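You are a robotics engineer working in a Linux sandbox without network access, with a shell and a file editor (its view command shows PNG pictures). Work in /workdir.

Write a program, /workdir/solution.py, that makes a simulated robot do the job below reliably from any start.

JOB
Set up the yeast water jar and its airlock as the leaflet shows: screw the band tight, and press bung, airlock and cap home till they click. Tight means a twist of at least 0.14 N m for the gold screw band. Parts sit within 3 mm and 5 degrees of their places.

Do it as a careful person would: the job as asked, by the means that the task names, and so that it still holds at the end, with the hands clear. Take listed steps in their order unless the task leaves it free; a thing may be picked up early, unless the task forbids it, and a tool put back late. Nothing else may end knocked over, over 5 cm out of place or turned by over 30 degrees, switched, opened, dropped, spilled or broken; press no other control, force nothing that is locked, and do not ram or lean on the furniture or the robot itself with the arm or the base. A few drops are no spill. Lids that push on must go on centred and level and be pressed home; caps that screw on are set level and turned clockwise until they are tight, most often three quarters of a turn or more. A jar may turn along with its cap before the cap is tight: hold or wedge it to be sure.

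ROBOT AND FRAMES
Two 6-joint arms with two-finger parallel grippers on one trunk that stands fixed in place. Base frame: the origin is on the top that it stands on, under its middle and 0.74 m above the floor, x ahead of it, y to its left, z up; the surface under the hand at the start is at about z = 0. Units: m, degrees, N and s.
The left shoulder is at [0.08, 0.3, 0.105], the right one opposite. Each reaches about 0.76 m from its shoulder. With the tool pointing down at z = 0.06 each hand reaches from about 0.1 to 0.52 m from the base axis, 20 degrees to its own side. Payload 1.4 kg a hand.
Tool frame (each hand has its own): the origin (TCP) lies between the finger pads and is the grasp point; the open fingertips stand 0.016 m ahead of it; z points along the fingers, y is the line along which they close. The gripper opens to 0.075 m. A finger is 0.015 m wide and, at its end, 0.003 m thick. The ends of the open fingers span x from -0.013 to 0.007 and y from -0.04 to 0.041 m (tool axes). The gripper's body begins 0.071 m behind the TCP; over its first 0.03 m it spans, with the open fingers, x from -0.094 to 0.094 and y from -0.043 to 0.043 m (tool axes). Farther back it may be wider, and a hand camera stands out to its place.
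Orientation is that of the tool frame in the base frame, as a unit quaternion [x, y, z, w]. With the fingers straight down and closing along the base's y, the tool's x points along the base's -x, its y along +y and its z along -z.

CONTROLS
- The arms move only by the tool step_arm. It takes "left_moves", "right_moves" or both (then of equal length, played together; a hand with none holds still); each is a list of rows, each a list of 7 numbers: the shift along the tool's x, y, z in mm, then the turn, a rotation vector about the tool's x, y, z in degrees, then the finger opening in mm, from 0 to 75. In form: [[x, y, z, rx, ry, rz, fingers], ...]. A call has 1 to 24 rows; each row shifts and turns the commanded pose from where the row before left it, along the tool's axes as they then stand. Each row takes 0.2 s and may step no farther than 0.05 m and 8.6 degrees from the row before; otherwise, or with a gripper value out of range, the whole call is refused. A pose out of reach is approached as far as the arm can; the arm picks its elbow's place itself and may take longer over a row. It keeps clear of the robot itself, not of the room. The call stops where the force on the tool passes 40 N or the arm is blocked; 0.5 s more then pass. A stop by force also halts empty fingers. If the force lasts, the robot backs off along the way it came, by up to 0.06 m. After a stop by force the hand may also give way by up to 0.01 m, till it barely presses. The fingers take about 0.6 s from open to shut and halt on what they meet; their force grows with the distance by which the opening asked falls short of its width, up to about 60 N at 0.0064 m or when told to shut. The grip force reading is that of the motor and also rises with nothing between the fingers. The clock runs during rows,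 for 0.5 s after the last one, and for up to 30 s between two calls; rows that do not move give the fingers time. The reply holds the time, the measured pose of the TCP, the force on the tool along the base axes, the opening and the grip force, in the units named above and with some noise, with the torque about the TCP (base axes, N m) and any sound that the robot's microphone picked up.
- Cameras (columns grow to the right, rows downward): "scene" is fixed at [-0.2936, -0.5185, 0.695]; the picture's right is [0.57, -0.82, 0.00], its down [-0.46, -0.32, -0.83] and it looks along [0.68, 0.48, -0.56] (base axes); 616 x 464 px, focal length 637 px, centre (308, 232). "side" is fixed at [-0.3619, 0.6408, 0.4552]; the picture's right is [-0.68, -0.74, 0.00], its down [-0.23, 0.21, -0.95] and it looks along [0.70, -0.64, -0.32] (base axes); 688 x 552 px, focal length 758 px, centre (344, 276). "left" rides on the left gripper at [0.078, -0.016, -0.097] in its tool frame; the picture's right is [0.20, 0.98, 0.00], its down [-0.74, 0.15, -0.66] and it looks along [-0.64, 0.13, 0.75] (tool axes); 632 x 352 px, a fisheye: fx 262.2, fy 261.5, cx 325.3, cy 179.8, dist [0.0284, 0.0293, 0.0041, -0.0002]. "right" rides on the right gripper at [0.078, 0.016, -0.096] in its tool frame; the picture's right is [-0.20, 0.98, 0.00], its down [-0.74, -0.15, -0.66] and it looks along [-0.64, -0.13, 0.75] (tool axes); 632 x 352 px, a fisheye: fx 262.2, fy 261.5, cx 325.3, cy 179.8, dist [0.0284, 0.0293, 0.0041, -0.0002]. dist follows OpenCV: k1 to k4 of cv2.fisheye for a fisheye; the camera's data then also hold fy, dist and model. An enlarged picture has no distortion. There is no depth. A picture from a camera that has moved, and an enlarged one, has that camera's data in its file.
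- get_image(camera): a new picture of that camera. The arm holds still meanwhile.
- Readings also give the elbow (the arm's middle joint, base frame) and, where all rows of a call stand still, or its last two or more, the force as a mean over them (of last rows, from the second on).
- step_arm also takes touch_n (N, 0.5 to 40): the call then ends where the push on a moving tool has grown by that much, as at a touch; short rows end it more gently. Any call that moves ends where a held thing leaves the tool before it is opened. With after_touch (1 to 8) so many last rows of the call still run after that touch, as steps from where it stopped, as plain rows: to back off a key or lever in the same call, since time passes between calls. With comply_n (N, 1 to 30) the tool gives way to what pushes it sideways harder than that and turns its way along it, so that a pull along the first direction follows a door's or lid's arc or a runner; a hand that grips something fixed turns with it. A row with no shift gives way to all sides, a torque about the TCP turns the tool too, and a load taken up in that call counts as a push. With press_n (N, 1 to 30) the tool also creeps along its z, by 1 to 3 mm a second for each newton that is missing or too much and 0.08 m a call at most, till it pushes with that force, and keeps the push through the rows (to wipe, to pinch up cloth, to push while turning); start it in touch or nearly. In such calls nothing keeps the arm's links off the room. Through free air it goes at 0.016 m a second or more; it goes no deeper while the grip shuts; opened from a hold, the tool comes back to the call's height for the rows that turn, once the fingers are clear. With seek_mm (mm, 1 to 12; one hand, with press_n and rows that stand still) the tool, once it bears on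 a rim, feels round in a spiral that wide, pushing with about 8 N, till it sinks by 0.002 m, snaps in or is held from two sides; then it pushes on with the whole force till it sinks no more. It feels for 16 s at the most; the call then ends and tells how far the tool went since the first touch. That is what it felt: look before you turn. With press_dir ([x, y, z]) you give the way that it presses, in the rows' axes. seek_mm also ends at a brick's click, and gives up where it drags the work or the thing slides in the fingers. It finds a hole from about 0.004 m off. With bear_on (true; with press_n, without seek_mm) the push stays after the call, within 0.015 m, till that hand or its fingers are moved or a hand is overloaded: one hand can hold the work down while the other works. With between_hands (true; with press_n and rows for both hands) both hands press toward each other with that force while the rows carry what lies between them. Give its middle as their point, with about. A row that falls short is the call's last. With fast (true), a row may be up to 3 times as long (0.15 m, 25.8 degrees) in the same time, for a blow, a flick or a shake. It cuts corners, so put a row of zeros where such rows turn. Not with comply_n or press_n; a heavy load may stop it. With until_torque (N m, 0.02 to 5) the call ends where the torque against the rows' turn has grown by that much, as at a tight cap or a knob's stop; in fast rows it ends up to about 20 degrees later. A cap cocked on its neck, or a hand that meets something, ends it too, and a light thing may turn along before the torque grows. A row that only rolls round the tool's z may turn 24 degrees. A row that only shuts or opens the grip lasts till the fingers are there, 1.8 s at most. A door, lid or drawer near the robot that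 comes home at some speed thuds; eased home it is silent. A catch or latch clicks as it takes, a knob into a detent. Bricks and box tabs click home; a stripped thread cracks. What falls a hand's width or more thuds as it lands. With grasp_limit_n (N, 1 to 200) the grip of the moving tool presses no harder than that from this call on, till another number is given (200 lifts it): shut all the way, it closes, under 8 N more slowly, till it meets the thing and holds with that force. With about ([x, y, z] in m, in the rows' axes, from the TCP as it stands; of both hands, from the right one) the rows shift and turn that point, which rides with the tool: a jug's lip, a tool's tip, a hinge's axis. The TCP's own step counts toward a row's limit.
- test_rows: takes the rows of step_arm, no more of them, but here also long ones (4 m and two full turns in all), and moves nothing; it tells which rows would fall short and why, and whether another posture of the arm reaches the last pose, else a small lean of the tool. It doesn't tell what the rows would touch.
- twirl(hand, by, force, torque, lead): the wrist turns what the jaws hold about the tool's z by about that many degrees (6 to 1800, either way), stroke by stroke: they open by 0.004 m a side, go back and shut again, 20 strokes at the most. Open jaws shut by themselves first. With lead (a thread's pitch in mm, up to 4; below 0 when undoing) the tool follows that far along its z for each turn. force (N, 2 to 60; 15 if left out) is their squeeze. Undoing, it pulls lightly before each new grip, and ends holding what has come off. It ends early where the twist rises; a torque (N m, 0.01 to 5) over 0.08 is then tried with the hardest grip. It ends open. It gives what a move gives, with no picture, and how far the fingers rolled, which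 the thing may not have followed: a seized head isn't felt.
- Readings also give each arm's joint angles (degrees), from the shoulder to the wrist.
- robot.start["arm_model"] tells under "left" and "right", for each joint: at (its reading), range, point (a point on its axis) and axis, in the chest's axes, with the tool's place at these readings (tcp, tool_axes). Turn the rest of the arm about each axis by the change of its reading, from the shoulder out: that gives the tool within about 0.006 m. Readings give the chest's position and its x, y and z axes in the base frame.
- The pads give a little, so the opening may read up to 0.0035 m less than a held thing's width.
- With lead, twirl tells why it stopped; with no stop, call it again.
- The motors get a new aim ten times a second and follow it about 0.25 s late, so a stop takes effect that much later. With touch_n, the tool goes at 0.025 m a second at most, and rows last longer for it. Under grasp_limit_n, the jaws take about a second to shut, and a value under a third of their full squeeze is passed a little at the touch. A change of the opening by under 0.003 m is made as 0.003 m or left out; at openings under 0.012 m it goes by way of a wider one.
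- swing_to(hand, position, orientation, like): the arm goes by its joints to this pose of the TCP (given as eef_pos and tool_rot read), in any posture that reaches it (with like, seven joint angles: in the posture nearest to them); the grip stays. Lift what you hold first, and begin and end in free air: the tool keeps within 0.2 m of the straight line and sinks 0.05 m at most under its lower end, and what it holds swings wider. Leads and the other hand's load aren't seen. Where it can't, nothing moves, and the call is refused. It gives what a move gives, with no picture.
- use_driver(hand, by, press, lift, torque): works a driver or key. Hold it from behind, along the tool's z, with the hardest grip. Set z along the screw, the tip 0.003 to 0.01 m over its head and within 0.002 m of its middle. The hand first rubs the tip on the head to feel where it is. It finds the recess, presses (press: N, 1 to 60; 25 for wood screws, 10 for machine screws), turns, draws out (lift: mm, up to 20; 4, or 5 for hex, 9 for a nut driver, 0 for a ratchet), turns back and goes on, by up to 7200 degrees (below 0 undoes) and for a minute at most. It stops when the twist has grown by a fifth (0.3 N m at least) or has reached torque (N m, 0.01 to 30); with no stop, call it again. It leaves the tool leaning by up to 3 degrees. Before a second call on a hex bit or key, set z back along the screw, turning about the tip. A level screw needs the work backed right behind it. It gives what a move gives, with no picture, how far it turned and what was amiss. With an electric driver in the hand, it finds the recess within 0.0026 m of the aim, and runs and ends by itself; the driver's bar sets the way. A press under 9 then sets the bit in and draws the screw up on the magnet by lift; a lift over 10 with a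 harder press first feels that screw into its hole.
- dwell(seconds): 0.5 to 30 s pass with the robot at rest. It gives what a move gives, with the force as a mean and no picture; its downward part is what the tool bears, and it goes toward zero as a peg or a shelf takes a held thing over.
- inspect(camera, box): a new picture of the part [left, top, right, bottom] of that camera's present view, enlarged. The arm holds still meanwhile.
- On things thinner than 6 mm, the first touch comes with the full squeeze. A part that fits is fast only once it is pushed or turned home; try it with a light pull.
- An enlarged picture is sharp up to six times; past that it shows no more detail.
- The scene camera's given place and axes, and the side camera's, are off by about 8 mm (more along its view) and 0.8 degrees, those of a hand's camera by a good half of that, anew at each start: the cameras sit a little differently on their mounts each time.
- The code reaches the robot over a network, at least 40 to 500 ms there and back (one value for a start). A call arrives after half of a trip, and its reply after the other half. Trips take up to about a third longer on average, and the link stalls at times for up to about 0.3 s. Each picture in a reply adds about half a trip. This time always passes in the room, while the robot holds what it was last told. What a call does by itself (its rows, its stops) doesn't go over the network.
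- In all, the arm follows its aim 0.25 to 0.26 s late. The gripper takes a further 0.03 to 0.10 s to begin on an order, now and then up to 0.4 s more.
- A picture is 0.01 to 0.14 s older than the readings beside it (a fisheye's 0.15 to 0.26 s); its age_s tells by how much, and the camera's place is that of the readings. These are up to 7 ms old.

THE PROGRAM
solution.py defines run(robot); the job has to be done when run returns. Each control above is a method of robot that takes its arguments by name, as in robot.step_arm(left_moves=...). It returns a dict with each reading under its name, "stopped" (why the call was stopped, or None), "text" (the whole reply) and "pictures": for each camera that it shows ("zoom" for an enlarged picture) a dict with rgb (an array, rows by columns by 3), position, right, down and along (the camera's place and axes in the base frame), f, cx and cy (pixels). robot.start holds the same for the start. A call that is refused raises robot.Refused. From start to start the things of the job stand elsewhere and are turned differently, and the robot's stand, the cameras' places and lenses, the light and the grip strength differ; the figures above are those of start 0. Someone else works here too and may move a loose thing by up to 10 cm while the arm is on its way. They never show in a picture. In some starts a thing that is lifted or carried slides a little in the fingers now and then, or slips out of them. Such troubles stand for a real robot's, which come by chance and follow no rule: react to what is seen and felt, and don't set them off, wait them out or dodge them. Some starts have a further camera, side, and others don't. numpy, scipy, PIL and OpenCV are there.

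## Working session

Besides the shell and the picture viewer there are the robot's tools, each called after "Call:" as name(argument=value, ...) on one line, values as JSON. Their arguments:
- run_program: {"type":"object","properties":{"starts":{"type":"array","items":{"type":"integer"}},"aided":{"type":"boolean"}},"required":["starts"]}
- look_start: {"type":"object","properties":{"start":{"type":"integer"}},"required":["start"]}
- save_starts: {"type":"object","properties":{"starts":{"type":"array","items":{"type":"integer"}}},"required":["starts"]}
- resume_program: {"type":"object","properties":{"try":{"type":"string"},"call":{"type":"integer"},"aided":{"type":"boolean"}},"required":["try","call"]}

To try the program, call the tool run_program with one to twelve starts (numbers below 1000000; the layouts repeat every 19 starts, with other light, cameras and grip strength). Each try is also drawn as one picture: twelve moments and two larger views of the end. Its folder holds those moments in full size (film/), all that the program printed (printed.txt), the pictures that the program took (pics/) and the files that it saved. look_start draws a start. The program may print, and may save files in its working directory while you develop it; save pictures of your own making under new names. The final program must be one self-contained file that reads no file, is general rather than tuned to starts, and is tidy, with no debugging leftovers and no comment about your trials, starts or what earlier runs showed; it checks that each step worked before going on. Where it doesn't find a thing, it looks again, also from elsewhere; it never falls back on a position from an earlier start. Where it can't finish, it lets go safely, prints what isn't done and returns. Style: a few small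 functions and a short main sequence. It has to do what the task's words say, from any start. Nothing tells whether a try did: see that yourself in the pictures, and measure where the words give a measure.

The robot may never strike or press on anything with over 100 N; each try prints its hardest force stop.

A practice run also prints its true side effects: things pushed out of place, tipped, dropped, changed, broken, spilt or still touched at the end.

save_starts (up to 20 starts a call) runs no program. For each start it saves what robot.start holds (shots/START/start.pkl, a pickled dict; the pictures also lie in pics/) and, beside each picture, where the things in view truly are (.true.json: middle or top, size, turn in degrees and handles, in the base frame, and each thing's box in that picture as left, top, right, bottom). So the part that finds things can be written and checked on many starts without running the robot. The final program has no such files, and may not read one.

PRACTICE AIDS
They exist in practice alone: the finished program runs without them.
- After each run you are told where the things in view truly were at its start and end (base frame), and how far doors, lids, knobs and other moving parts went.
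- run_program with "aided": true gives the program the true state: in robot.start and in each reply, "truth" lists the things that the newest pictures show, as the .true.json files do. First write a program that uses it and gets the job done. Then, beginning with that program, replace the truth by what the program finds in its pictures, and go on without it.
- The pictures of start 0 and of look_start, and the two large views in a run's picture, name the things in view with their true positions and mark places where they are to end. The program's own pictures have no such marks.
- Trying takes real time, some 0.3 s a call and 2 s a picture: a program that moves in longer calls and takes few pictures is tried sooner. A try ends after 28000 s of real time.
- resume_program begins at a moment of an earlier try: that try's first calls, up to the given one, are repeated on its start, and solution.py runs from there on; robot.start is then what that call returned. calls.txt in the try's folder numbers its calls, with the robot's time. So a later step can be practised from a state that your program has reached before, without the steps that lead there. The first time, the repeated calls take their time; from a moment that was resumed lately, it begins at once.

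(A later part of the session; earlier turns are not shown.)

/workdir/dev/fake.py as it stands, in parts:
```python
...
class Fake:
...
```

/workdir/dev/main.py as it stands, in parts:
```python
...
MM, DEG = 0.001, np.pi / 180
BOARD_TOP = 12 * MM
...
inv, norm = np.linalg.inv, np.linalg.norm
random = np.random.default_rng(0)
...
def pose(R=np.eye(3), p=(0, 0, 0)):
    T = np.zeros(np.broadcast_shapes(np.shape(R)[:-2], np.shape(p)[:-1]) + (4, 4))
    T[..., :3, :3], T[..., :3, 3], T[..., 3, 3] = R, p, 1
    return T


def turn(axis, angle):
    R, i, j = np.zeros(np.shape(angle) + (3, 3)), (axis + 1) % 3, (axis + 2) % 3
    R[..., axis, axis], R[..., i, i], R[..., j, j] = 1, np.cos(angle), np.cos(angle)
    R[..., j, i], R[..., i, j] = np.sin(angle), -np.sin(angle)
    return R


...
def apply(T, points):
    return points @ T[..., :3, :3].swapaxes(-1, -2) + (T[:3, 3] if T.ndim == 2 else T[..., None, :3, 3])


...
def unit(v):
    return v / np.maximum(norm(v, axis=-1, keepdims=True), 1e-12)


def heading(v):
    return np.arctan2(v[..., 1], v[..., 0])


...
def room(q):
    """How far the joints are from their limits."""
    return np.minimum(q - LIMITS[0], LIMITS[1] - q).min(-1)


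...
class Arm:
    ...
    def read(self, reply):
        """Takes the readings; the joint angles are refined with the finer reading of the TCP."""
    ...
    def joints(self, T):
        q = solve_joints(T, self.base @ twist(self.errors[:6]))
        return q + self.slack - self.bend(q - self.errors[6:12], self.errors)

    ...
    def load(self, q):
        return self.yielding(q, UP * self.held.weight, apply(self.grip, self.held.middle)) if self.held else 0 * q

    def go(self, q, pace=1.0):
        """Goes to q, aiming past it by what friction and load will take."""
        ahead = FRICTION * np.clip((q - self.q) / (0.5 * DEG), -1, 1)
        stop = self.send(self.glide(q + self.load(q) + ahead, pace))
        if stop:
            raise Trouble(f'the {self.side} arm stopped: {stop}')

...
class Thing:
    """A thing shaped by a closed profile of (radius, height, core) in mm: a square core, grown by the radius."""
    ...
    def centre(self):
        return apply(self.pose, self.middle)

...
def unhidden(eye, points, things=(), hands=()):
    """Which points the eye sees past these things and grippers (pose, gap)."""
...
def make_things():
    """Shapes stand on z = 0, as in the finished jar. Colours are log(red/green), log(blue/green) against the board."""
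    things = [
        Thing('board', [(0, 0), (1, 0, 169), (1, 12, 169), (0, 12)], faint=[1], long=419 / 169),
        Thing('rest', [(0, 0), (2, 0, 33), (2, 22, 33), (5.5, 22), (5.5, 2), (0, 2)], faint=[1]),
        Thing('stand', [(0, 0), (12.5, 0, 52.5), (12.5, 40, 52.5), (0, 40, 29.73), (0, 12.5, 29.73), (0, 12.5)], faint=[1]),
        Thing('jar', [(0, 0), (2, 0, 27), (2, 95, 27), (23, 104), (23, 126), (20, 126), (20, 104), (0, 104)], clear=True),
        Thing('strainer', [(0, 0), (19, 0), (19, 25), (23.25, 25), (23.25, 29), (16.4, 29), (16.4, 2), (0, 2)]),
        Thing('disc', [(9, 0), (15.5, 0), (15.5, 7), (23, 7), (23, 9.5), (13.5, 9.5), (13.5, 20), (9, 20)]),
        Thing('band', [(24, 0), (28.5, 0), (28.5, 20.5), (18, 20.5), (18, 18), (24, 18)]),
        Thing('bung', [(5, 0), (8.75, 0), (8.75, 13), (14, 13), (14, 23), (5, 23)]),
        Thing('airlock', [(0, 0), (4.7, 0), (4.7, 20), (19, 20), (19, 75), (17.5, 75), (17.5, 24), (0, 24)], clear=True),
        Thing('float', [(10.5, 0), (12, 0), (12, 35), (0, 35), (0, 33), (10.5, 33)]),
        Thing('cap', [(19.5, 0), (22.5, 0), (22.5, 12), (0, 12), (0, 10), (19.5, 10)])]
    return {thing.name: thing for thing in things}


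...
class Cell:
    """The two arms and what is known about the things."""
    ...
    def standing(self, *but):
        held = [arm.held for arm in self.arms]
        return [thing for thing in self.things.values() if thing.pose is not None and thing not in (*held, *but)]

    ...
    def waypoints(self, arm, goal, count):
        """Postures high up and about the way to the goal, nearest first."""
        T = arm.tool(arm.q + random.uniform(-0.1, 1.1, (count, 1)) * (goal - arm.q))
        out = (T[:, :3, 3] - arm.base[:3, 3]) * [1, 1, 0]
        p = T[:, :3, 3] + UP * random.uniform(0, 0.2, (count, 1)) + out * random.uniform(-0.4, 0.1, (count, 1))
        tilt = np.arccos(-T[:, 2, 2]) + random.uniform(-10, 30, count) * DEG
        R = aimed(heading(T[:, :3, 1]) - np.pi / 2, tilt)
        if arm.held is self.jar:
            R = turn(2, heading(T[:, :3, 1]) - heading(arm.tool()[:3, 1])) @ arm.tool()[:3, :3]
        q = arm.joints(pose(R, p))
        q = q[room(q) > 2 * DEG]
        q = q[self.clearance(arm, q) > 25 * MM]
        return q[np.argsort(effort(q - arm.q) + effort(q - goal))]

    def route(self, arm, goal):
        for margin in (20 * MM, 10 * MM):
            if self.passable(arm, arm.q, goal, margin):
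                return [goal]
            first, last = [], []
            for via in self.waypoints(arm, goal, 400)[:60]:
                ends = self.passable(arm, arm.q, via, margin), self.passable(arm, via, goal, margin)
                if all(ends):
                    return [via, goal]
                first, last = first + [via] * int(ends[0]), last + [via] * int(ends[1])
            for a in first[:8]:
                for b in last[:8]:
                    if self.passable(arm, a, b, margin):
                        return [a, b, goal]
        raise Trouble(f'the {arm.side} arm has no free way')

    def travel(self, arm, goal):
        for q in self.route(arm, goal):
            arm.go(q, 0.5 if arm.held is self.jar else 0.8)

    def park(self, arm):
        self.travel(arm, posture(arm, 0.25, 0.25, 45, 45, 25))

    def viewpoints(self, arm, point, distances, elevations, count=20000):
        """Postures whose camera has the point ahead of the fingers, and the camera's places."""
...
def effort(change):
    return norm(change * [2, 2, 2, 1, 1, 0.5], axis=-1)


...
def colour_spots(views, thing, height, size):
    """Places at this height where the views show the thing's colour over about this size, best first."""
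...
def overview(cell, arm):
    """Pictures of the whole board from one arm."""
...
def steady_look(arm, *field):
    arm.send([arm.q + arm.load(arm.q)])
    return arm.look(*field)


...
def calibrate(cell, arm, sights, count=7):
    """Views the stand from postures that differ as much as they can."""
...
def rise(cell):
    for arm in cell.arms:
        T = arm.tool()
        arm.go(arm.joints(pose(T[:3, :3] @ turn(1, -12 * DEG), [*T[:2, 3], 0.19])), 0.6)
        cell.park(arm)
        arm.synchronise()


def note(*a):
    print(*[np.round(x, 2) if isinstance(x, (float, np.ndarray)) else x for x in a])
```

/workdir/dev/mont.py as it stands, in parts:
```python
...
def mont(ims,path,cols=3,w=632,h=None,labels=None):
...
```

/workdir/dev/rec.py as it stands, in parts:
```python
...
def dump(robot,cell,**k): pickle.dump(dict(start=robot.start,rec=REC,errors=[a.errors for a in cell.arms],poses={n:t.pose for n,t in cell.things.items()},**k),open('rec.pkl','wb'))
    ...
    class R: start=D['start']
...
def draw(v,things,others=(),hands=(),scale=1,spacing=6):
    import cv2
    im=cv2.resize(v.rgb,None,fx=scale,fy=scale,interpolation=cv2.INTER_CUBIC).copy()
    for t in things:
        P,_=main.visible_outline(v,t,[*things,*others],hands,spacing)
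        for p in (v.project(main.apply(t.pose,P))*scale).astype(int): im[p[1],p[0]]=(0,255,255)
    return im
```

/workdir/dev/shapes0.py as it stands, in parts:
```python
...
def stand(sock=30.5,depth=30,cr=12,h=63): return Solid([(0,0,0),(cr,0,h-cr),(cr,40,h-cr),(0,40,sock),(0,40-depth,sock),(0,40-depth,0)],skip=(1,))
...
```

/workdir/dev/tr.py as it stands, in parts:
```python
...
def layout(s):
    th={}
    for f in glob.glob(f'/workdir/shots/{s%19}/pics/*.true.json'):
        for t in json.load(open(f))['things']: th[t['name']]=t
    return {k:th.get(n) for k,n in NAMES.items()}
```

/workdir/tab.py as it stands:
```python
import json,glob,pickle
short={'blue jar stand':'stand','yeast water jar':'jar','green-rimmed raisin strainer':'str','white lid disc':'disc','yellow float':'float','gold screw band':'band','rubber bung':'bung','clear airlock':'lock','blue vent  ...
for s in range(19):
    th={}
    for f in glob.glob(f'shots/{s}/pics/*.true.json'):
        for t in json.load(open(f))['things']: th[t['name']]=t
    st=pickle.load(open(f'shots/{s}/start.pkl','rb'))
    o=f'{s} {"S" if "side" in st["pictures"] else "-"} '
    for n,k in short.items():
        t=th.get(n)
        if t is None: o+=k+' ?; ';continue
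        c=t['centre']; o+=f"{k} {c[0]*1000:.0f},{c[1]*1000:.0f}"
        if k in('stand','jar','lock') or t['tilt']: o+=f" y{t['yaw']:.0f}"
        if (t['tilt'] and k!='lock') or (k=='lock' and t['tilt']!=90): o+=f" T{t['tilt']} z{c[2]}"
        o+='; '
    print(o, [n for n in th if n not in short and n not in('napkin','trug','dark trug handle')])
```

```bash
cd /workdir && cat src/e_find.py; cat build.sh; cat solution.py; cat dev/rec.py dev/fake.py dev/tr.py
```

```text
# ---------------------------------------------------------------- finding things

def hues(rgb):
    logs = np.log(cv2.GaussianBlur(rgb.astype(np.float32), (0, 0), 1.0) + 8)
    return logs[..., [0, 2]] - logs[..., 1:2]


def seen_hues(view, points):
    """The hues at these points, and which of them the picture shows past the fingers."""
    pixels = view.project(points)
    seen = view.covers(pixels) & (view.sample(view.smooth, pixels).max(-1) > 0.08)
    rays = view.pose[:3, 3] + unit(points[seen] - view.pose[:3, 3])[:, None] * np.arange(0.06, 0.17, 0.004)[:, None]
    seen[seen] = hand_distance(apply(view.arm.eye() @ inv(view.pose), rays), view.gap).min(1) > 3 * MM
    return view.sample(hues(view.rgb), pixels), seen


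def colour_spots(views, thing, height, size):
    """Places at this height where the views show the thing's colour over about this size, best first."""
    step, xs, ys = 0.005, np.arange(0.08, 0.58, 0.005), np.arange(-0.55, 0.65, 0.005)
    points = grid(xs, ys, [height])
    votes, weights = np.zeros(len(points)), np.full(len(points), 1.0)
    for view in views:
        hue, seen = seen_hues(view, points)
        colour = np.array(COLOURS[thing.name])
        weight = seen / norm(points - view.pose[:3, 3], axis=1) ** 2
        votes += weight * np.exp(-(norm(hue - view.arm.wood - colour, axis=1) / (0.35 * norm(colour))) ** 2)
        weights += weight
    score = cv2.GaussianBlur((votes / weights).reshape(len(xs), -1), (0, 0), size / step / 3).ravel()
    spots = []
    while len(spots) < 4 and score.max() > 0.05:
        spots.append(points[score.argmax()])
        score[norm(points - spots[-1], axis=1) < size + 0.02] = 0
    return spots


def overview(cell, arm):
    """Pictures of the whole board from one arm."""
    views = []
    for place in [(0.22, 0.18, 12, 12, 8), (0.24, 0.19, -25, -25, 12), (0.27, 0.20, -60, -70, 16)]:
        cell.travel(arm, posture(arm, *place))
        views.append(steady_look(arm))
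    middle = grid(np.arange(0.24, 0.46, 0.01), np.arange(-0.2, 0.35, 0.01), [BOARD_TOP])
    arm.wood = np.median(np.vstack([hue[seen] for hue, seen in (seen_hues(view, middle) for view in views)]), 0)
    return views


def steady_look(arm, *field):
    arm.send([arm.q + arm.load(arm.q)])
    return arm.look(*field)


def sideways(view, point, reach, step):
    """Shifts of a point across the line of sight."""
    ahead = unit(point - view.pose[:3, 3])
    across = unit(np.cross(ahead, UP))
    return grid(*[np.arange(-reach, reach + 1e-6, step)] * 2) @ [across, np.cross(ahead, across)]


def sight_stand(view, stand, rough):
    """Where this view has the stand, in the camera's frame; rough says that its place is known only roughly."""
    known = stand.pose
    if rough:
        poses = known @ pose(turn(2, np.arange(-45, 45, 7.5) * DEG))
        search([view], stand, poses, sideways(view, stand.centre(), 0.04, 0.004), 4)
    else:
        search([view], stand, [known], sideways(view, stand.centre(), 0.02, 0.002), 2)
    share = fit([view], [stand], {stand: spread(20, 5)}, reaches=(24, 18, 12, 8, 6, 4, 3, 2, 2))[0]
    found, stand.pose = stand.pose, known
    return inv(view.pose) @ found if share > 0.5 else None


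def adjust_arms(cell, sights):
    """Finds the arms' errors and the stand's place that explain the sights best. Returns the worst misfit."""
    stand = cell.stand.pose

    def misfits(x):
        placed, out = stand @ twist(np.array([*x[48:50], 0, 0, 0, x[50]])), []
        for arm, errors in zip(cell.arms, x[:48].reshape(2, -1) * ERROR_SPREAD):
            if any(view.arm is arm for view, _ in sights):
                q, slack, seen = map(np.array, zip(*[(view.q, view.slack, T) for view, T in sights if view.arm is arm]))
                off = inv(placed) @ arm.frames(q, errors, slack)[6] @ arm.eye(errors) @ seen
                out.append(untwist(squared(off) @ pose(p=0.04 * UP)) - np.r_[0.04 * UP, 0, 0, 0])
        return np.r_[(np.vstack(out) / spread(0.4, 0.12)).ravel(), x[:48]]

    solved = least_squares(misfits, np.r_[np.concatenate([arm.errors / ERROR_SPREAD for arm in cell.arms]), 0, 0, 0])
    for arm, errors in zip(cell.arms, solved.x[:48].reshape(2, -1) * ERROR_SPREAD):
        arm.errors = errors
    cell.stand.pose = stand @ twist(np.array([*solved.x[48:50], 0, 0, 0, solved.x[50]]))
    return np.abs(solved.fun[:-48]).max()


def squared(T):
    """The pose turned about its own z by the quarter turns that bring it nearest to no turn."""
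    angle = heading(T[..., :3, 0])
    return T @ pose(turn(2, wrap(angle, np.pi / 2) - angle))


def calibrate(cell, arm, sights, count=7):
    """Views the stand from postures that differ as much as they can."""
    tried = []
    while sum(view.arm is arm for view, _ in sights) < count:
        if len(tried) > 2 * count:
            raise Trouble('the stand is not where it seemed to be')
        known = sum(view.arm is arm for view, _ in sights)
        q, _ = cell.viewpoints(arm, cell.stand.centre(), (0.22, 0.33), (30, 80))
        novelty = np.min([norm((q - old) * [2, 2, 2, 1, 1.5, 0.7], axis=1) for old in tried], 0) if known > 1 else 0
        tried.append(q[(novelty - 0.15 * effort(q - arm.q) + random.uniform(0, 0.02, len(q))).argmax()])
        cell.travel(arm, tried[-1])
        view = steady_look(arm, cell.stand.centre(), 0.28 if known < 2 else 0.21)
        seen = sight_stand(view, cell.stand, not known)
        if seen is not None:
            sights.append((view, seen))
            misfit = adjust_arms(cell, sights)
            note('calib', arm.side, np.round(arm.q / DEG), misfit)


def rise(cell):
    for arm in cell.arms:
        T = arm.tool()
        arm.go(arm.joints(pose(T[:3, :3] @ turn(1, -12 * DEG), [*T[:2, 3], 0.19])), 0.6)
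        cell.park(arm)
        arm.synchronise()


def note(*a):
    print(*[np.round(x, 2) if isinstance(x, (float, np.ndarray)) else x for x in a])


#!/bin/bash
cd /workdir/src; cat [a-z]_*.py > /workdir/dev/main.py
import sys;sys.path.insert(0,'/workdir/dev')
from main import *
from rec import *
import tr,os,time
def run(robot):
    cell=Cell(robot);L=tr.layout(int(os.getcwd().split('start')[-1]))
    try:
        rise(cell);sights=[];views=[]
        for arm in cell.arms:
            TAG[0]='over';views+=overview(cell,arm)
            if cell.stand.pose is None:
                p=colour_spots(views,cell.stand,.05,.13)[0];cell.stand.pose=pose(p=[*p[:2],BOARD_TOP]);note(p*1e3)
            TAG[0]='cal';calibrate(cell,arm,sights);cell.park(arm)
        note(cell.stand.pose[:3,3]*1e3,heading(cell.stand.pose[:3,0])/DEG,L['stand']['centre'],L['stand']['yaw'],time.process_time())
        for n,t in L.items():
            th=cell.things[n];R=turn(2,t['yaw']*DEG+(np.pi/2 if n=='board' else 0))@turn(1,-t['tilt']*DEG)
            if n!='stand': th.pose=pose(R,np.array(t['centre'])-R@th.middle)
        cell.surveyed=True
        for arm in cell.arms:
            for n in ('jar','strainer','disc','band','bung','airlock','float','cap'):
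                th=cell.things[n];P=th.centre();TAG[0]=n
                if (P[1]>.05)!=(arm.sign>0): continue
                done=[]
                for el in ((55,85),(30,50),(15,30),(5,25)):
                    q,eyes=cell.viewpoints(arm,P,(.15+th.height/2,.22+th.height/2),el)
                    ok=np.array([unhidden(e,P[None]+[[0,0,0],[0,0,-th.height*.4],[0,0,th.height*.4]],cell.standing(th)).all() for e in eyes[:40]],bool)
                    if not ok.any(): note('skip',n,el);continue
                    q,eyes=q[:40][ok],eyes[:40][ok]
                    k=(np.min([norm(unit(eyes-P)-d,axis=1) for d in done],0)-.1*effort(q-arm.q) if done else -effort(q-arm.q)).argmax();done.append(unit(eyes[k]-P))
                    try: cell.travel(arm,q[k])
                    except Trouble as e: note(n,e,q[k]/DEG);continue
                    steady_look(arm,P,np.hypot(th.height,2*th.radius)*1.05+.012)
            cell.park(arm)
    finally: dump(robot,cell)
"""development: records every picture"""
import pickle,main,numpy as np
np.set_printoptions(linewidth=200,suppress=True,precision=2)
REC=[];TAG=['']
_look=main.Arm.look
def look(self,*a):
    v=_look(self,*a)
    p=dict(rgb=v.rgb,f=v.f[0],fy=v.f[1],cx=v.centre[0],cy=v.centre[1])
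    if v.fisheye: p.update(model='fisheye',dist=np.array(v.fisheye[:4][::-1]))
    REC.append(dict(tag=TAG[0],side=self.side,pic=p,q=v.q,slack=v.slack,gap=v.gap,pose=v.pose.copy(),errors=self.errors.copy(),t=self.reply['time_s']));v.n=len(REC)-1
    return v
main.Arm.look=look
def dump(robot,cell,**k): pickle.dump(dict(start=robot.start,rec=REC,errors=[a.errors for a in cell.arms],poses={n:t.pose for n,t in cell.things.items()},**k),open('rec.pkl','wb'))
def load(d):
    D=pickle.load(open(d+'/rec.pkl','rb'))
    class R: start=D['start']
    cell=main.Cell(R)
    for a,e in zip(cell.arms,D['errors']): a.errors=e
    for n,T in D['poses'].items(): cell.things[n].pose=T
    V=[]
    for r in D['rec']:
        a=cell.arms[r['side']=='right'];a.q,a.slack,a.gap=r['q'],r['slack'],r['gap']
        v=main.View(r['pic'],a.tool()@a.eye(),a);v.tag=r['tag'];v.r=r;V.append(v)
    return cell,V,D
def draw(v,things,others=(),hands=(),scale=1,spacing=6):
    import cv2
    im=cv2.resize(v.rgb,None,fx=scale,fy=scale,interpolation=cv2.INTER_CUBIC).copy()
    for t in things:
        P,_=main.visible_outline(v,t,[*things,*others],hands,spacing)
        for p in (v.project(main.apply(t.pose,P))*scale).astype(int): im[p[1],p[0]]=(0,255,255)
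    return im
"""an ideal robot without pictures, to shake out plain bugs"""
import pickle,numpy as np,main
from main import *
class Fake:
    def __init__(s,n):
        s.start=pickle.load(open(f'/workdir/shots/{n%19}/start.pkl','rb'));s.r=dict(s.start);s.a={k:Arm(s,k) for k in ('left','right')};s.T={k:chain(a.q,a.base)[6] for k,a in s.a.items()};s.t=0
    def rep(s):
        for k,a in s.a.items():
            q=solve_joints(s.T[k],a.base);s.r[k+'_joint angles']=np.insert(q*a.mirror/DEG+[0,0,0,0,90,0],2,0);s.r[k+'_eef_pos']=s.T[k][:3,3]
        return dict(s.r,stopped=None,text='',time_s=s.t)
    def step_arm(s,left_moves=(),right_moves=(),**k):
        for sd,m in (('left',left_moves),('right',right_moves)):
            for r in m:
                assert norm(r[:3])<=50 and norm(r[3:6])<=8.6,r
                s.T[sd]=s.T[sd]@twist(np.array(r[:6])*spread(1,1));s.t+=.2;s.r[sd+'_finger_gap']=r[6]/1e3
        s.t+=.7;return s.rep()
    def swing_to(s,**k): return s.rep()
import json,glob,numpy as np
NAMES=dict(stand='blue jar stand',jar='yeast water jar',strainer='green-rimmed raisin strainer',disc='white lid disc',band='gold screw band',bung='rubber bung',airlock='clear airlock',float='yellow float',cap='blue vent cap',rest='airlock rest',board='airlock board')
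def layout(s):
    th={}
    for f in glob.glob(f'/workdir/shots/{s%19}/pics/*.true.json'):
        for t in json.load(open(f))['things']: th[t['name']]=t
    return {k:th.get(n) for k,n in NAMES.items()}
```

View /workdir/start0/pics/000_scene.png

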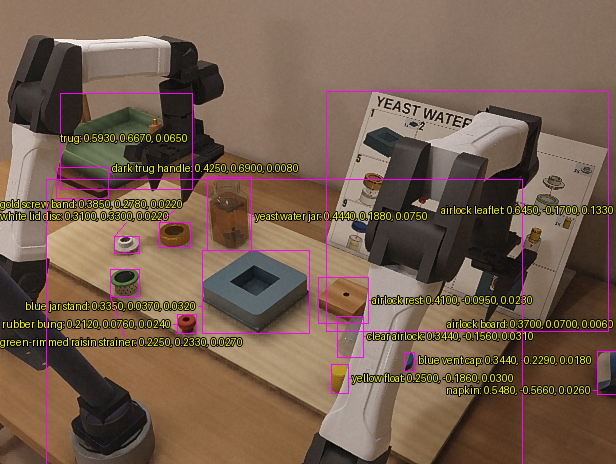

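```bash
cd /workdir && python3 tab.py; cat dev/refine.py dev/v1.py dev/mont.py; ls pics runs; python3 -c "
import sys;sys.path.insert(0,'dev');import tr,json
print(json.dumps(tr.layout(0),indent=0)[:2500].replace('\n',' '))"
```

```text
0 S stand 335,37 y177; jar 444,188 y178; str 225,233; disc 310,330; float 250,-186; band 385,278; bung 212,76; lock 344,-156 y12; cap 344,-229; rest 410,-95; board 370,70; leaf 645,-170;  []
1 S stand 357,101 y108; jar 490,179 y-169; str 225,218; disc 321,251; float 175,42 y-90 T90 z0.012; band 505,300; bung 229,-94; lock 440,-38 y-11; cap 367,-177; rest 410,-95; board 370,70; leaf 650,-155;  []
2 S stand 437,35 y19; jar 467,388 y8; str 302,61; disc 310,330; float 247,-244; band 505,256; bung 285,-46; lock 502,-164 y-75; cap 374,-171; rest 410,-95; board 370,70; leaf 645,-170;  []
3 S stand 300,20 y-90; jar 419,350 y46; str 151,224; disc 260,280; float 158,-29; band 424,53; bung 155,70; lock 451,-173 y-15; cap 316,-306; rest 360,-145; board 320,20; leaf 595,-220;  []
4 S stand 329,2 y-70; jar 324,197 y-163; str 163,202; disc 260,280; float 229,-289; band 382,336; bung 223,-211; lock 411,-268 y69; cap 336,-283; rest 360,-145; board 320,20; leaf 595,-220;  []
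5 S stand 356,41 y162; jar 495,88 y129; str 218,209; disc 310,330; float 171,25 y88 T90 z0.012; band 492,322; bung 284,172; lock 348,-127 y-99; cap 425,-228; rest 410,-95; board 370,70; leaf 648,-171;  []
6 S stand 418,78 y-121; jar 490,239 y24; str 234,172; disc 310,330; float 225,-39; band 445,389; bung 277,0; lock 411,-196 y-15; cap 464,-254; rest 410,-95; board 370,70; leaf 648,-190;  []
7 S stand 364,12 y-177; jar 502,127 y-21; str 252,116; disc 310,230; float 273,-288; band 388,269; bung 218,-321; lock 504,-125 y103; cap 458,-275; rest 410,-195; board 370,-30; leaf 646,-256;  []
8 S stand 382,215 y94; jar 435,346 y74; str 221,157; disc 328,373; float 228,-67; band 424,477; bung 291,-16; lock 463,103 y82; cap 439,-147; rest 410,5; board 370,170; leaf 645,-70;  []
9 S stand 300,120 y-90; jar 421,103 y110; str 165,178; disc 260,380; float 250,-209; band 454,292; bung 192,87; lock 326,-240 y-142; cap 448,-147; rest 360,-45; board 320,120; leaf 595,-120;  []
10 S stand 435,81 y38; jar 435,381 y-116; str 237,194; disc 310,330; float 275,134; band 503,260; bung 248,-174; lock 504,-99 y-45; cap 430,-189; rest 410,-95; board 370,70; leaf 645,-170;  []
11 S stand 376,-76 y0; jar 397,283 y120; str 255,-189; disc 310,230; float 232,-123; band 515,-8; bung 218,-73; lock 461,-306 y37; cap 429,-384; rest 410,-195; board 370,-30; leaf 645,-270;  []
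12 S stand 390,19 y-135; jar 382,254 y-156; str 166,199; disc 260,280; float 184,8; band 358,340; bung 159,-170; lock 441,-221 y-18; cap 306,-283; rest 360,-145; board 320,20; leaf 595,-220;  []
13 S stand 337,36 y88; jar 506,339 y-14; str 257,265; disc 310,330; float 210,-211; band 373,157; bung 277,134; lock 494,7 y-77; cap 370,-240; rest 410,-95; board 370,70; leaf 645,-170;  []
14 S stand 377,-63 y-93; jar 446,82 y-84; str 209,165; disc 310,230; float 261,-310; band 389,311; bung 260,-142; lock 447,-256 y-173; cap 447,-310; rest 410,-195; board 370,-30; leaf 645,-270;  []
15 S stand 342,13 y-166; jar 477,94 y5; str 229,199; disc 328,168; float 202,-15; band 480,324; bung 272,-103; lock 506,-106 y53; cap 401,-350; rest 410,-145; board 370,20; leaf 645,-220;  ['picket fence', 'slotted drying block']
16 S stand 460,67 y-89; jar 401,254 y83; str 280,144; disc 310,330; float 176,-15 y-90 T89 z0.012; band 365,434; bung 216,167; lock 411,-280 y-83; cap 366,-189; rest 410,-95; board 370,70; leaf 645,-170;  []
17 S stand 350,170 y-90; jar 471,470 y-135; str 232,233; disc 327,375; float 224,-85; band 477,191; bung 250,-5; lock 377,69 y10 T44 z0.041; cap 469,-139; rest 410,5; board 370,170; leaf 645,-70;  []
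18 S stand 284,14 y-135; jar 433,50 y-109; str 162,205; disc 260,280; float 129,14 y95 T89 z0.012; band 383,282; bung 221,-114; lock 435,-280 y-117; cap 301,-244; rest 360,-145; board 320,20; leaf 595,-220;  ['small tower storey']
import sys;sys.path.insert(0,'/workdir/dev')
from main import *
from rec import *
from mont import *
def refine(make,p0,groups,reaches=(6,5,4,3,2,2,2),sig=.6,others=lambda g:()):
    """make(**p)->Thing; groups: list of dict(views,pose,free)"""
    p=dict(p0);K=list(p)
    for reach in reaches:
        H=np.eye(len(K))/sig**2;b=np.array([p0[k]-p[k] for k in K])/sig**2;hit=[]
        for g in groups:
            th=make(**p);th.pose=g['pose'];vs=g['views'];hands=g.get('hands',())
            fr={th:g.get('free',spread(3,[.3,.3,3])),**{v:spread(.4,.12) for v in vs}}
            hit.append(fit(vs,[th],fr,g.get('others',()),hands,reaches=(reach,reach))[0]);g['pose']=th.pose
            Js=[];O=[];W=[]
            for v in vs:
                eye=apply(inv(th.pose),v.pose[:3,3]);step=5*norm(eye-th.middle)/v.f[0]
                P,Dn=th.outline(eye,step);keep=v.covers(v.project(apply(th.pose,P)))
                keep[keep]=unhidden(v.pose[:3,3],apply(th.pose,P[keep]),[th,*g.get('others',())],[(v.pose@inv(v.arm.eye()),v.gap),*hands])
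                u,n=in_picture(v,th.pose,P[keep],Dn[keep]);off,cl=nearest_edges(v,u,n,reach);J=[]
                for k in K:
                    P2=make(**{**p,k:p[k]+1e-5}).outline(eye,step)[0]
                    J.append(((v.project(apply(th.pose,P2[keep]))-u)*n).sum(1)/1e-5 if P2.shape==P.shape else 0*off)
                Js.append(np.hstack([np.array(J).T]+[sensitivity(v,it.pose,apply(th.pose,P[keep]),n)*(1 if it is th else -1 if it is v else 0) for it in fr]));O.append(off);W.append(cl/(1+(off/(reach/3))**2)**2/(reach/3)**2)
            J=np.vstack(Js);O=np.concatenate(O);W=np.concatenate(W);A=J.T@(J*W[:,None]);c=J.T@(W*O);m=len(K)
            A[m:,m:]+=np.diag(np.concatenate(list(fr.values()))**-2.)*5;S=A[:m,m:]@inv(A[m:,m:]);H+=A[:m,:m]-S@A[m:,:m];b+=c[:m]-S@c[m:]
        d=np.linalg.solve(H,b)
        for k,x in zip(K,d): p[k]+=x
    print(' '.join(f'{k}={p[k]:.2f}({s:.2f})' for k,s in zip(K,np.sqrt(np.diag(inv(H))))),np.round(hit,2))
    return p
import sys;sys.path.insert(0,'/workdir/dev')
from main import *
from rec import *
from mont import *
cell,V,D=load(sys.argv[1]);ims=[];lab=[]
for n in sys.argv[2:]:
    vs=[v for v in V if v.tag==n];th=cell.things[n]
    search(vs,th,[th.pose],grid(np.arange(-.012,.012,.001),np.arange(-.012,.012,.001),[0]),4)
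    sh=fit(vs,[th],{th:spread(5,[.01,.01,3]),**{v:spread(.4,.12) for v in vs}},reaches=(16,12,8,6,4,3))
    note(n,th.pose[:3,3]*1e3,sh)
    for v in vs: ims.append(draw(v,[th]));lab.append(n)
mont(ims,'/workdir/pics/w.png',cols=4,w=500,h=500,labels=lab)
from PIL import Image, ImageDraw
import numpy as np
def mont(ims,path,cols=3,w=632,h=None,labels=None):
    ims=[Image.fromarray(np.asarray(i).astype(np.uint8)) if not isinstance(i,Image.Image) else i for i in ims]
    if h is None: h=max(int(i.size[1]*w/i.size[0]) for i in ims)
    M=Image.new('RGB',(cols*w,((len(ims)+cols-1)//cols)*h))
    for j,i in enumerate(ims):
        s=min(w/i.size[0],h/i.size[1]);i=i.convert('RGB').resize((int(i.size[0]*s),int(i.size[1]*s)),Image.LANCZOS)
        if labels: ImageDraw.Draw(i).text((3,3),str(labels[j]),fill=(255,255,0))
        M.paste(i,((j%cols)*w,(j//cols)*h))
    M.save(path)
pics:
l.png
m.png
m0.png
m12.png
m18.png
m6.png
v0.png
v18.png
v9.png
w.png
w0.png
w12.png

runs:
002_start1
003_start0
004_start0
005_start0
006_start22
006_start3
006_start41
007_start3
008_start3
009_start3
010_start20
010_start33
010_start36
010_start37
010_start42
010_start49
010_start53
010_start65
011_start37
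011_start38
{ "stand": { "name": "blue jar stand", "centre": [ 0.335, 0.037, 0.032 ], "size": [ 0.13, 0.13, 0.04 ], "yaw": 177.0, "tilt": 0, "foot_top_z": [ 0.012, 0.052 ], "box": [ 4, -123, 170, 110 ] }, "jar": { "name": "yeast water jar", "centre": [ 0.444, 0.188, 0.075 ], "size": [ 0.058, 0.058, 0.126 ], "yaw": 178.0, "tilt": 0, "foot_top_z": [ 0.012, 0.138 ], "box": [ 95, 93, 228, 265 ] }, "strainer": { "name": "green-rimmed raisin strainer", "centre": [ 0.225, 0.233, 0.027 ], "size": [ 0.046, 0.046, 0.029 ], "yaw": -21.0, "tilt": 0, "foot_top_z": [ 0.012, 0.041 ], "box": [ 242, -145, 322, -111 ] }, "disc": { "name": "white lid disc", "centre": [ 0.31, 0.33, 0.022 ], "size": [ 0.046, 0.046, 0.02 ], "yaw": -90.0, "tilt": 0, "foot_top_z": [ 0.012, 0.032 ], "box": [ 364, -23, 436, 48 ] }, "band": { "name": "gold screw band", "centre": [ 0.385, 0.278, 0.022 ], "size": [ 0.057, 0.057, 0.02 ], "yaw": -8.0, "tilt": 0, "foot_top_z": [ 0.012, 0.033 ], "box": [ 262, 51, 342, 130 ] }, "bung": { "name": "rubber bung", "centre": [ 0.212, 0.076, 0.024 ], "size": [ 0.028, 0.028, 0.023 ], "yaw": -100.0, "tilt": 0, "foot_top_z": [ 0.012, 0.035 ] }, "airlock": { "name": "clear airlock", "centre": [ 0.344, -0.156, 0.031 ], "size": [ 0.038, 0.038, 0.075 ], "yaw": 12.0, "tilt": 90, "foot_top_z": [ 0.012, 0.05 ] }, "float": { "name": "yellow float", "centre": [ 0.25, -0.186, 0.03 ], "size": [ 0.024, 0.024, 0.035 ], "yaw": -43.0, "tilt": 0, "foot_top_z": [ 0.012, 0.047 ] }, "cap": { "name": "blue vent cap", "centre": [ 0.344, -0.229, 0.018 ], "size": [ 0.045, 0.045, 0.012 ], "yaw": -39.0, "tilt": 0, "foot_top_z": [ 0.012, 0.024 ] }, "rest": { "name": "airlock rest", "centre": [ 0.41, -0.095, 0.023 ], "size": [ 0.07, 0.07, 0.022 ], "yaw": -90.0, "tilt": 0, "foot_top_z": [ 0.012, 0.034 ], "box":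 [ 4, 75, 22, 109 ] }, "board": { "name": "airlock board", "centre": [ 0.37, 0.07, 0.006 ], "size": [ 0.84, 0.34, 0.012 ], "yaw": -90.0, "tilt": 0, "foot_top_z": [ 0.0, 0.012 ], "box": [ 1, -91, 634, 218 ] } }
```

```bash
cd /workdir && python3 - <<'E'
import re
s=open('src/d_cell.py').read()
a=s.index("        Thing('jar'");b=s.index("    return {thing.name")
s=s[:a]+"""        Thing('jar', [(0, 0), (8.4, 0, 20.4), (8.4, 95, 20.4), (23.35, 105), (23.35, 126), (19.55, 126), (19.55, 105), (0, 105)],
              clear=True, weight=3.5),
        Thing('strainer', [(0, 0), (18, 0), (18.8, 0.8), (18.8, 23.4), (22.5, 23.4), (23.25, 24.2), (23.25, 28.2), (22.45, 29),
                           (17.3, 29), (16.5, 28.2), (16.5, 2), (0, 2)]),
        Thing('disc', [(9, 0), (15, 0), (15.8, 0.8), (15.8, 6.2), (23, 6.2), (23, 8.7), (13.5, 8.7), (13.5, 19.2), (12.7, 20),
                       (9.8, 20), (9, 19.2)]),
        Thing('band', [(24, 0), (27.5, 0), (28.4, 0.9), (28.5, 20), (28.1, 20.5), (18.3, 20.5), (18, 20.1), (18, 18), (24, 18)]),
        Thing('bung', [(5, 0), (8, 0), (8.8, 0.8), (8.8, 12), (13.2, 12), (14, 12.8), (14, 22.2), (13.2, 23), (6.2, 23), (5, 22)]),
        Thing('airlock', [(0, 0), (4.7, 0), (4.7, 20), (19, 20), (19, 75), (17.5, 75), (17.5, 24), (0, 24)], clear=True),
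        Thing('float', [(10.5, 0), (11.2, 0), (12, 0.8), (12, 33.6), (10.6, 35), (0, 35), (0, 33), (10.5, 33)]),
        Thing('cap', [(19.5, 0), (22, 0), (22.55, 0.6), (22.55, 11), (21.5, 12), (0, 12), (0, 10), (19.5, 10)])]
"""+s[b:]
s=s.replace("""        q = arm.joints(pose(R, p))
        q = q[room(q) > 2 * DEG]
""","""        q = arm.joints(pose(R, p))
        if arm.held is not self.jar:
            folded = random.uniform([0, -35, 70, 30, -30, -30], [0, 15, 110, 85, 30, 30], (count // 4, 6)) * DEG
            q[::4] = folded + [1, 0, 0, 0, 0.3, 0.7] * (arm.q + random.uniform(-0.2, 1.2, (count // 4, 1)) * (goal - arm.q))
        q = q[room(q) > 2 * DEG]
""").replace("""            for via in self.waypoints(arm, goal, 400)[:60]:""","""            vias = self.waypoints(arm, goal, 600)
            for via in [*vias[:30], *random.permutation(vias[30:])[:50]]:""")
open('src/d_cell.py','w').write(s)
E
./build.sh; cat > dev/t2.py <<'E'
import sys,time;sys.path.insert(0,'/workdir/dev')
from main import *
from fake import *
import tr
for n in range(19):
    cell=Cell(Fake(n));L=tr.layout(n);rise(cell);t=time.time();bad=0;vias=0
    P=np.array(L['stand']['centre'])
    for arm in cell.arms:
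        q,_=cell.viewpoints(arm,P,(.22,.33),(30,80))
        for k in range(min(10,len(q))):
            try: r=cell.route(arm,q[k]);vias+=len(r)-1;[arm.go(x) for x in r]
            except Trouble: bad+=1
        cell.park(arm)
    print(n,bad,vias,round(time.time()-t,1),end=' | ')
E
python3 dev/t2.py
```

```text
0 0 0 0.4 | 1 0 1 0.5 | 2 0 0 0.4 | 3 0 0 0.5 | 4 0 0 0.5 | 5 0 0 0.5 | 6 0 0 0.4 | 7 0 0 0.4 | 8 0 0 0.5 | 9 0 2 0.7 | 10 0 0 0.5 | 11 0 0 0.4 | 12 0 0 0.4 | 13 0 0 0.4 | 14 0 0 0.4 | 15 0 0 0.4 | 16 0 0 0.4 | 17 0 0 0.5 | 18 0 0 0.4 | 
```

```bash
cd /workdir && python3 - <<'E'
s=open('src/e_find.py').read()
s=s.replace("""        cell.travel(arm, tried[-1])
""","""        cell.travel(arm, tried[-1])
""").replace("            note('calib', arm.side, np.round(arm.q / DEG), misfit)\n","")
open('src/e_find.py','w').write(s)
E
./build.sh
cat > solution.py <<'E'
import sys;sys.path.insert(0,'/workdir/dev')
from main import *
from rec import *
import tr,os,time
def run(robot):
    cell=Cell(robot);L=tr.layout(int(os.getcwd().split('start')[-1]))
    try:
        rise(cell);sights=[];views=[]
        for arm in cell.arms:
            TAG[0]='over';views+=overview(cell,arm)
            if cell.stand.pose is None:
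                p=colour_spots(views,cell.stand,.05,.13)[0];cell.stand.pose=pose(p=[*p[:2],BOARD_TOP])
            TAG[0]='cal';calibrate(cell,arm,sights);cell.park(arm)
        note(cell.stand.pose[:3,3]*1e3,heading(cell.stand.pose[:3,0])/DEG,L['stand']['centre'],L['stand']['yaw'],time.process_time())
        for n,t in L.items():
            th=cell.things[n];R=turn(2,t['yaw']*DEG+(np.pi/2 if n=='board' else 0))@turn(1,-t['tilt']*DEG)
            if n!='stand': th.pose=pose(R,np.array(t['centre'])-R@th.middle)
        cell.surveyed=True
        for arm in cell.arms:
            for n in ('jar','airlock'):
                th=cell.things[n];P=th.centre();TAG[0]=n
                if (P[1]>.07)!=(arm.sign>0): continue
                done=[]
                for el in ((65,88),(55,85),(45,60),(30,50),(15,30),(5,25)):
                    q,eyes=cell.viewpoints(arm,P,(.13+th.height/2,.2+th.height/2),el)
                    ok=np.array([unhidden(e,apply(th.pose,th.middle*[[.3],[1],[1.7]]),cell.standing(th)).all() for e in eyes[:40]],bool)
                    if not ok.any(): note('skip',n,el);continue
                    q,eyes=q[:40][ok],eyes[:40][ok]
                    k=(np.min([norm(unit(eyes-P)-d,axis=1) for d in done],0)-.1*effort(q-arm.q) if done else -effort(q-arm.q)).argmax();done.append(unit(eyes[k]-P))
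                    try: cell.travel(arm,q[k])
                    except Trouble as e: note(n,e,q[k]/DEG);continue
                    steady_look(arm,P,np.hypot(th.height,2*th.radius)*1.05+.018)
            cell.park(arm)
    finally: dump(robot,cell)
E
```

```text
(no output)
```

Call:
run_program(starts=[57,55,37], aided=true)

```text
start 57: the program ran to its end; ended at 206 s after 114 calls; force stops 0; side effects: none; picture: runs/012_start57/film.png
truly, at the start (base frame, m): blue jar stand middle [0.335, 0.037, 0.032], turned 177.0 degrees; yeast water jar middle [0.444, 0.188, 0.075], turned 178.0 degrees; green-rimmed raisin strainer middle [0.225, 0.233, 0.027], turned -21.0 degrees; white lid disc middle [0.31, 0.33, 0.022], turned -90.0 degrees; yellow float middle [0.25, -0.186, 0.03], turned -43.0 degrees; gold screw band middle [0.385, 0.278, 0.022], turned -8.0 degrees; rubber bung middle [0.212, 0.076, 0.024], turned -100.0 degrees; clear airlock middle [0.344, -0.156, 0.031], turned 12.0 degrees; blue vent cap middle [0.344, -0.229, 0.018], turned -39.0 degrees; airlock rest middle [0.41, -0.095, 0.023], turned -90.0 degrees; airlock board middle [0.37, 0.07, 0.006], turned -90.0 degrees; airlock leaflet middle [0.645, -0.17, 0.133], turned -90.0 degrees; napkin middle [0.548, -0.566, 0.026], its own corners [[0.475, -0.494, 0.001], [0.531, -0.618, 0.001], [0.5, -0.659, 0.01], [0.69, -0.5, 0.003]], 23% lying open; dark trug handle middle [0.425, 0.69, 0.008], turned -90.0 degrees; trug middle [0.593, 0.667, 0.065], turned -93.0 degrees
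truly, at the end (base frame, m): blue jar stand middle [0.335, 0.037, 0.032], turned 177.0 degrees; yeast water jar middle [0.444, 0.188, 0.075], turned 178.0 degrees; green-rimmed raisin strainer middle [0.225, 0.233, 0.027], turned -21.0 degrees; white lid disc middle [0.31, 0.33, 0.022], turned -90.0 degrees; yellow float middle [0.25, -0.186, 0.03], turned -43.0 degrees; gold screw band middle [0.385, 0.278, 0.022], turned -8.0 degrees; rubber bung middle [0.212, 0.076, 0.024], turned -100.0 degrees; clear airlock middle [0.344, -0.156, 0.031], turned 12.0 degrees; blue vent cap middle [0.344, -0.229, 0.018], turned -39.0 degrees; dark trug handle middle [0.425, 0.69, 0.008], turned -90.0 degrees; napkin middle [0.548, -0.566, 0.026], its own corners [[0.475, -0.494, 0.001], [0.531, -0.618, 0.001], [0.5, -0.659, 0.01], [0.69, -0.5, 0.003]], 23% lying open
[328.27  33.98  12.  ] -4.01 [0.335, 0.037, 0.032] 177.0 7.89
skip jar (65, 88)

start 55: the program crashed; ended at 50 s after 34 calls; force stops 0; side effects: none; picture: runs/012_start55/film.png
truly, at the start (base frame, m): blue jar stand middle [0.35, 0.17, 0.032], turned -90.0 degrees; yeast water jar middle [0.471, 0.47, 0.075], turned -135.0 degrees; green-rimmed raisin strainer middle [0.232, 0.233, 0.027], turned 58.0 degrees; white lid disc middle [0.327, 0.375, 0.022], turned 175.0 degrees; yellow float middle [0.224, -0.085, 0.03], turned 116.0 degrees; gold screw band middle [0.477, 0.191, 0.022], turned -81.0 degrees; rubber bung middle [0.25, -0.005, 0.024], turned 163.0 degrees; clear airlock middle [0.377, 0.069, 0.041], turned 10.0 degrees; blue vent cap middle [0.469, -0.139, 0.018], turned -135.0 degrees; airlock board middle [0.37, 0.17, 0.006], turned -90.0 degrees; napkin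 middle [0.548, -0.466, 0.026], its own corners [[0.475, -0.394, 0.001], [0.531, -0.518, 0.001], [0.5, -0.559, 0.01], [0.69, -0.4, 0.003]], 23% lying open; airlock rest middle [0.41, 0.005, 0.023], turned -90.0 degrees; airlock leaflet middle [0.645, -0.07, 0.133], turned -90.0 degrees
truly, at the end (base frame, m): blue jar stand middle [0.35, 0.17, 0.032], turned -90.0 degrees; yeast water jar middle [0.471, 0.47, 0.075], turned -135.0 degrees; green-rimmed raisin strainer middle [0.232, 0.233, 0.027], turned 58.0 degrees; white lid disc middle [0.327, 0.375, 0.022], turned 175.0 degrees; yellow float middle [0.224, -0.085, 0.03], turned 116.0 degrees; gold screw band middle [0.477, 0.191, 0.022], turned -81.0 degrees; rubber bung middle [0.25, -0.005, 0.024], turned 163.0 degrees; clear airlock middle [0.377, 0.069, 0.041], turned 10.0 degrees; blue vent cap middle [0.469, -0.139, 0.018], turned -135.0 degrees; airlock rest middle [0.41, 0.005, 0.023], turned -90.0 degrees; airlock board middle [0.37, 0.17, 0.006], turned -90.0 degrees; airlock leaflet middle [0.645, -0.07, 0.133], turned -90.0 degrees; napkin middle [0.548, -0.466, 0.026], its own corners [[0.475, -0.394, 0.001], [0.531, -0.518, 0.001], [0.5, -0.559, 0.01], [0.69, -0.4, 0.003]], 23% lying open
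Traceback (most recent call last):
  File "solution.py", line 13, in run
    TAG[0]='cal';calibrate(cell,arm,sights);cell.park(arm)
                 ~~~~~~~~~^^^^^^^^^^^^^^^^^
  File "/workdir/dev/main.py", line 747, in calibrate
    tried.append(q[(novelty - 0.15 * effort(q - arm.q) + random.uniform(0, 0.02, len(q))).argmax()])
                   ~~~~~~~~~~~~~~~~~~~~~~~~~~~~~~~~~~~~~~~~~~~~~~~~~~~~~~~~~~~~~~~~~~~~~~~~~~~~~^^
ValueError: attempt to get argmax of an empty sequence

start 37: the program ran to its end; ended at 175 s after 106 calls; force stops 0; side effects: none; picture: runs/012_start37/film.png
truly, at the start (base frame, m): blue jar stand middle [0.284, 0.014, 0.032], turned -135.0 degrees; yeast water jar middle [0.433, 0.05, 0.075], turned -109.0 degrees; green-rimmed raisin strainer middle [0.162, 0.205, 0.027], turned 35.0 degrees; white lid disc middle [0.26, 0.28, 0.022], turned -90.0 degrees; yellow float middle [0.129, 0.014, 0.012], turned 95.0 degrees; gold screw band middle [0.383, 0.282, 0.022], turned -90.0 degrees; rubber bung middle [0.221, -0.114, 0.024], turned 2.0 degrees; clear airlock middle [0.435, -0.28, 0.031], turned -117.0 degrees; blue vent cap middle [0.301, -0.244, 0.018], turned -23.0 degrees; airlock rest middle [0.36, -0.145, 0.023], turned -90.0 degrees; airlock leaflet middle [0.595, -0.22, 0.133], turned -90.0 degrees; airlock board middle [0.32, 0.02, 0.006], turned -90.0 degrees; napkin middle [0.498, -0.616, 0.026], its own corners [[0.425, -0.544, 0.001], [0.481, -0.668, 0.001], [0.45, -0.709, 0.01], [0.64, -0.55, 0.003]], 23% lying open; dark trug handle middle [0.375, 0.64, 0.008], turned -90.0 degrees; trug middle [0.542, 0.63, 0.065], turned -89.0 degrees
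truly, at the end (base frame, m): blue jar stand middle [0.284, 0.014, 0.032], turned -135.0 degrees; yeast water jar middle [0.433, 0.05, 0.075], turned -109.0 degrees; green-rimmed raisin strainer middle [0.162, 0.205, 0.027], turned 35.0 degrees; white lid disc middle [0.26, 0.28, 0.022], turned -90.0 degrees; yellow float middle [0.129, 0.014, 0.012], turned 95.0 degrees; gold screw band middle [0.383, 0.282, 0.022], turned -90.0 degrees; rubber bung middle [0.221, -0.114, 0.024], turned 2.0 degrees; clear airlock middle [0.435, -0.28, 0.031], turned -117.0 degrees; blue vent cap middle [0.301, -0.244, 0.018], turned -23.0 degrees; dark trug handle middle [0.375, 0.64, 0.008], turned -90.0 degrees; napkin middle [0.498, -0.616, 0.026], its own corners [[0.425, -0.544, 0.001], [0.481, -0.668, 0.001], [0.45, -0.709, 0.01], [0.64, -0.55, 0.003]], 23% lying open; trug middle [0.542, 0.63, 0.065], turned -89.0 degrees; airlock rest middle [0.36, -0.145, 0.023], turned -90.0 degrees
[284.63  15.77  12.  ] -44.68 [0.284, 0.014, 0.032] -135.0 7.89
skip jar (65, 88)
skip jar (55, 85)
```

```bash
cd /workdir && python3 - <<'E'
import sys;sys.path.insert(0,'dev')
from main import *
from rec import *
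cell,V,D=load('runs/012_start55')
for v in V: print(v.tag,v.arm.side,np.round(v.q/DEG))
print(cell.stand.pose)
from mont import *
mont([draw(v,[cell.stand]) for v in V],'pics/w.png',cols=4,w=400,h=300)
E
```

```text
over left [12. -8. 98. 81.  1.  0.]
over left [-25.  -7.  95.  79.   0.   0.]
over left [-60.  -3.  89.  78.   3.   9.]
cal left [-49.  -5.  94.  74.  -7. -11.]
cal left [-48.  -5.  94.  82.  -2.   1.]
cal left [ 14. -14. 102.  72.  23.  71.]
cal left [-22.  15.  70.  82.   2.  80.]
cal left [-16.  15.  72.  84.  -2. -88.]
cal left [ -45.    2.   83.   77.  -30. -100.]
[[ 1.   -0.05  0.    0.31]
 [ 0.05  1.    0.    0.17]
 [ 0.    0.    1.    0.01]
 [ 0.    0.    0.    1.  ]]
```

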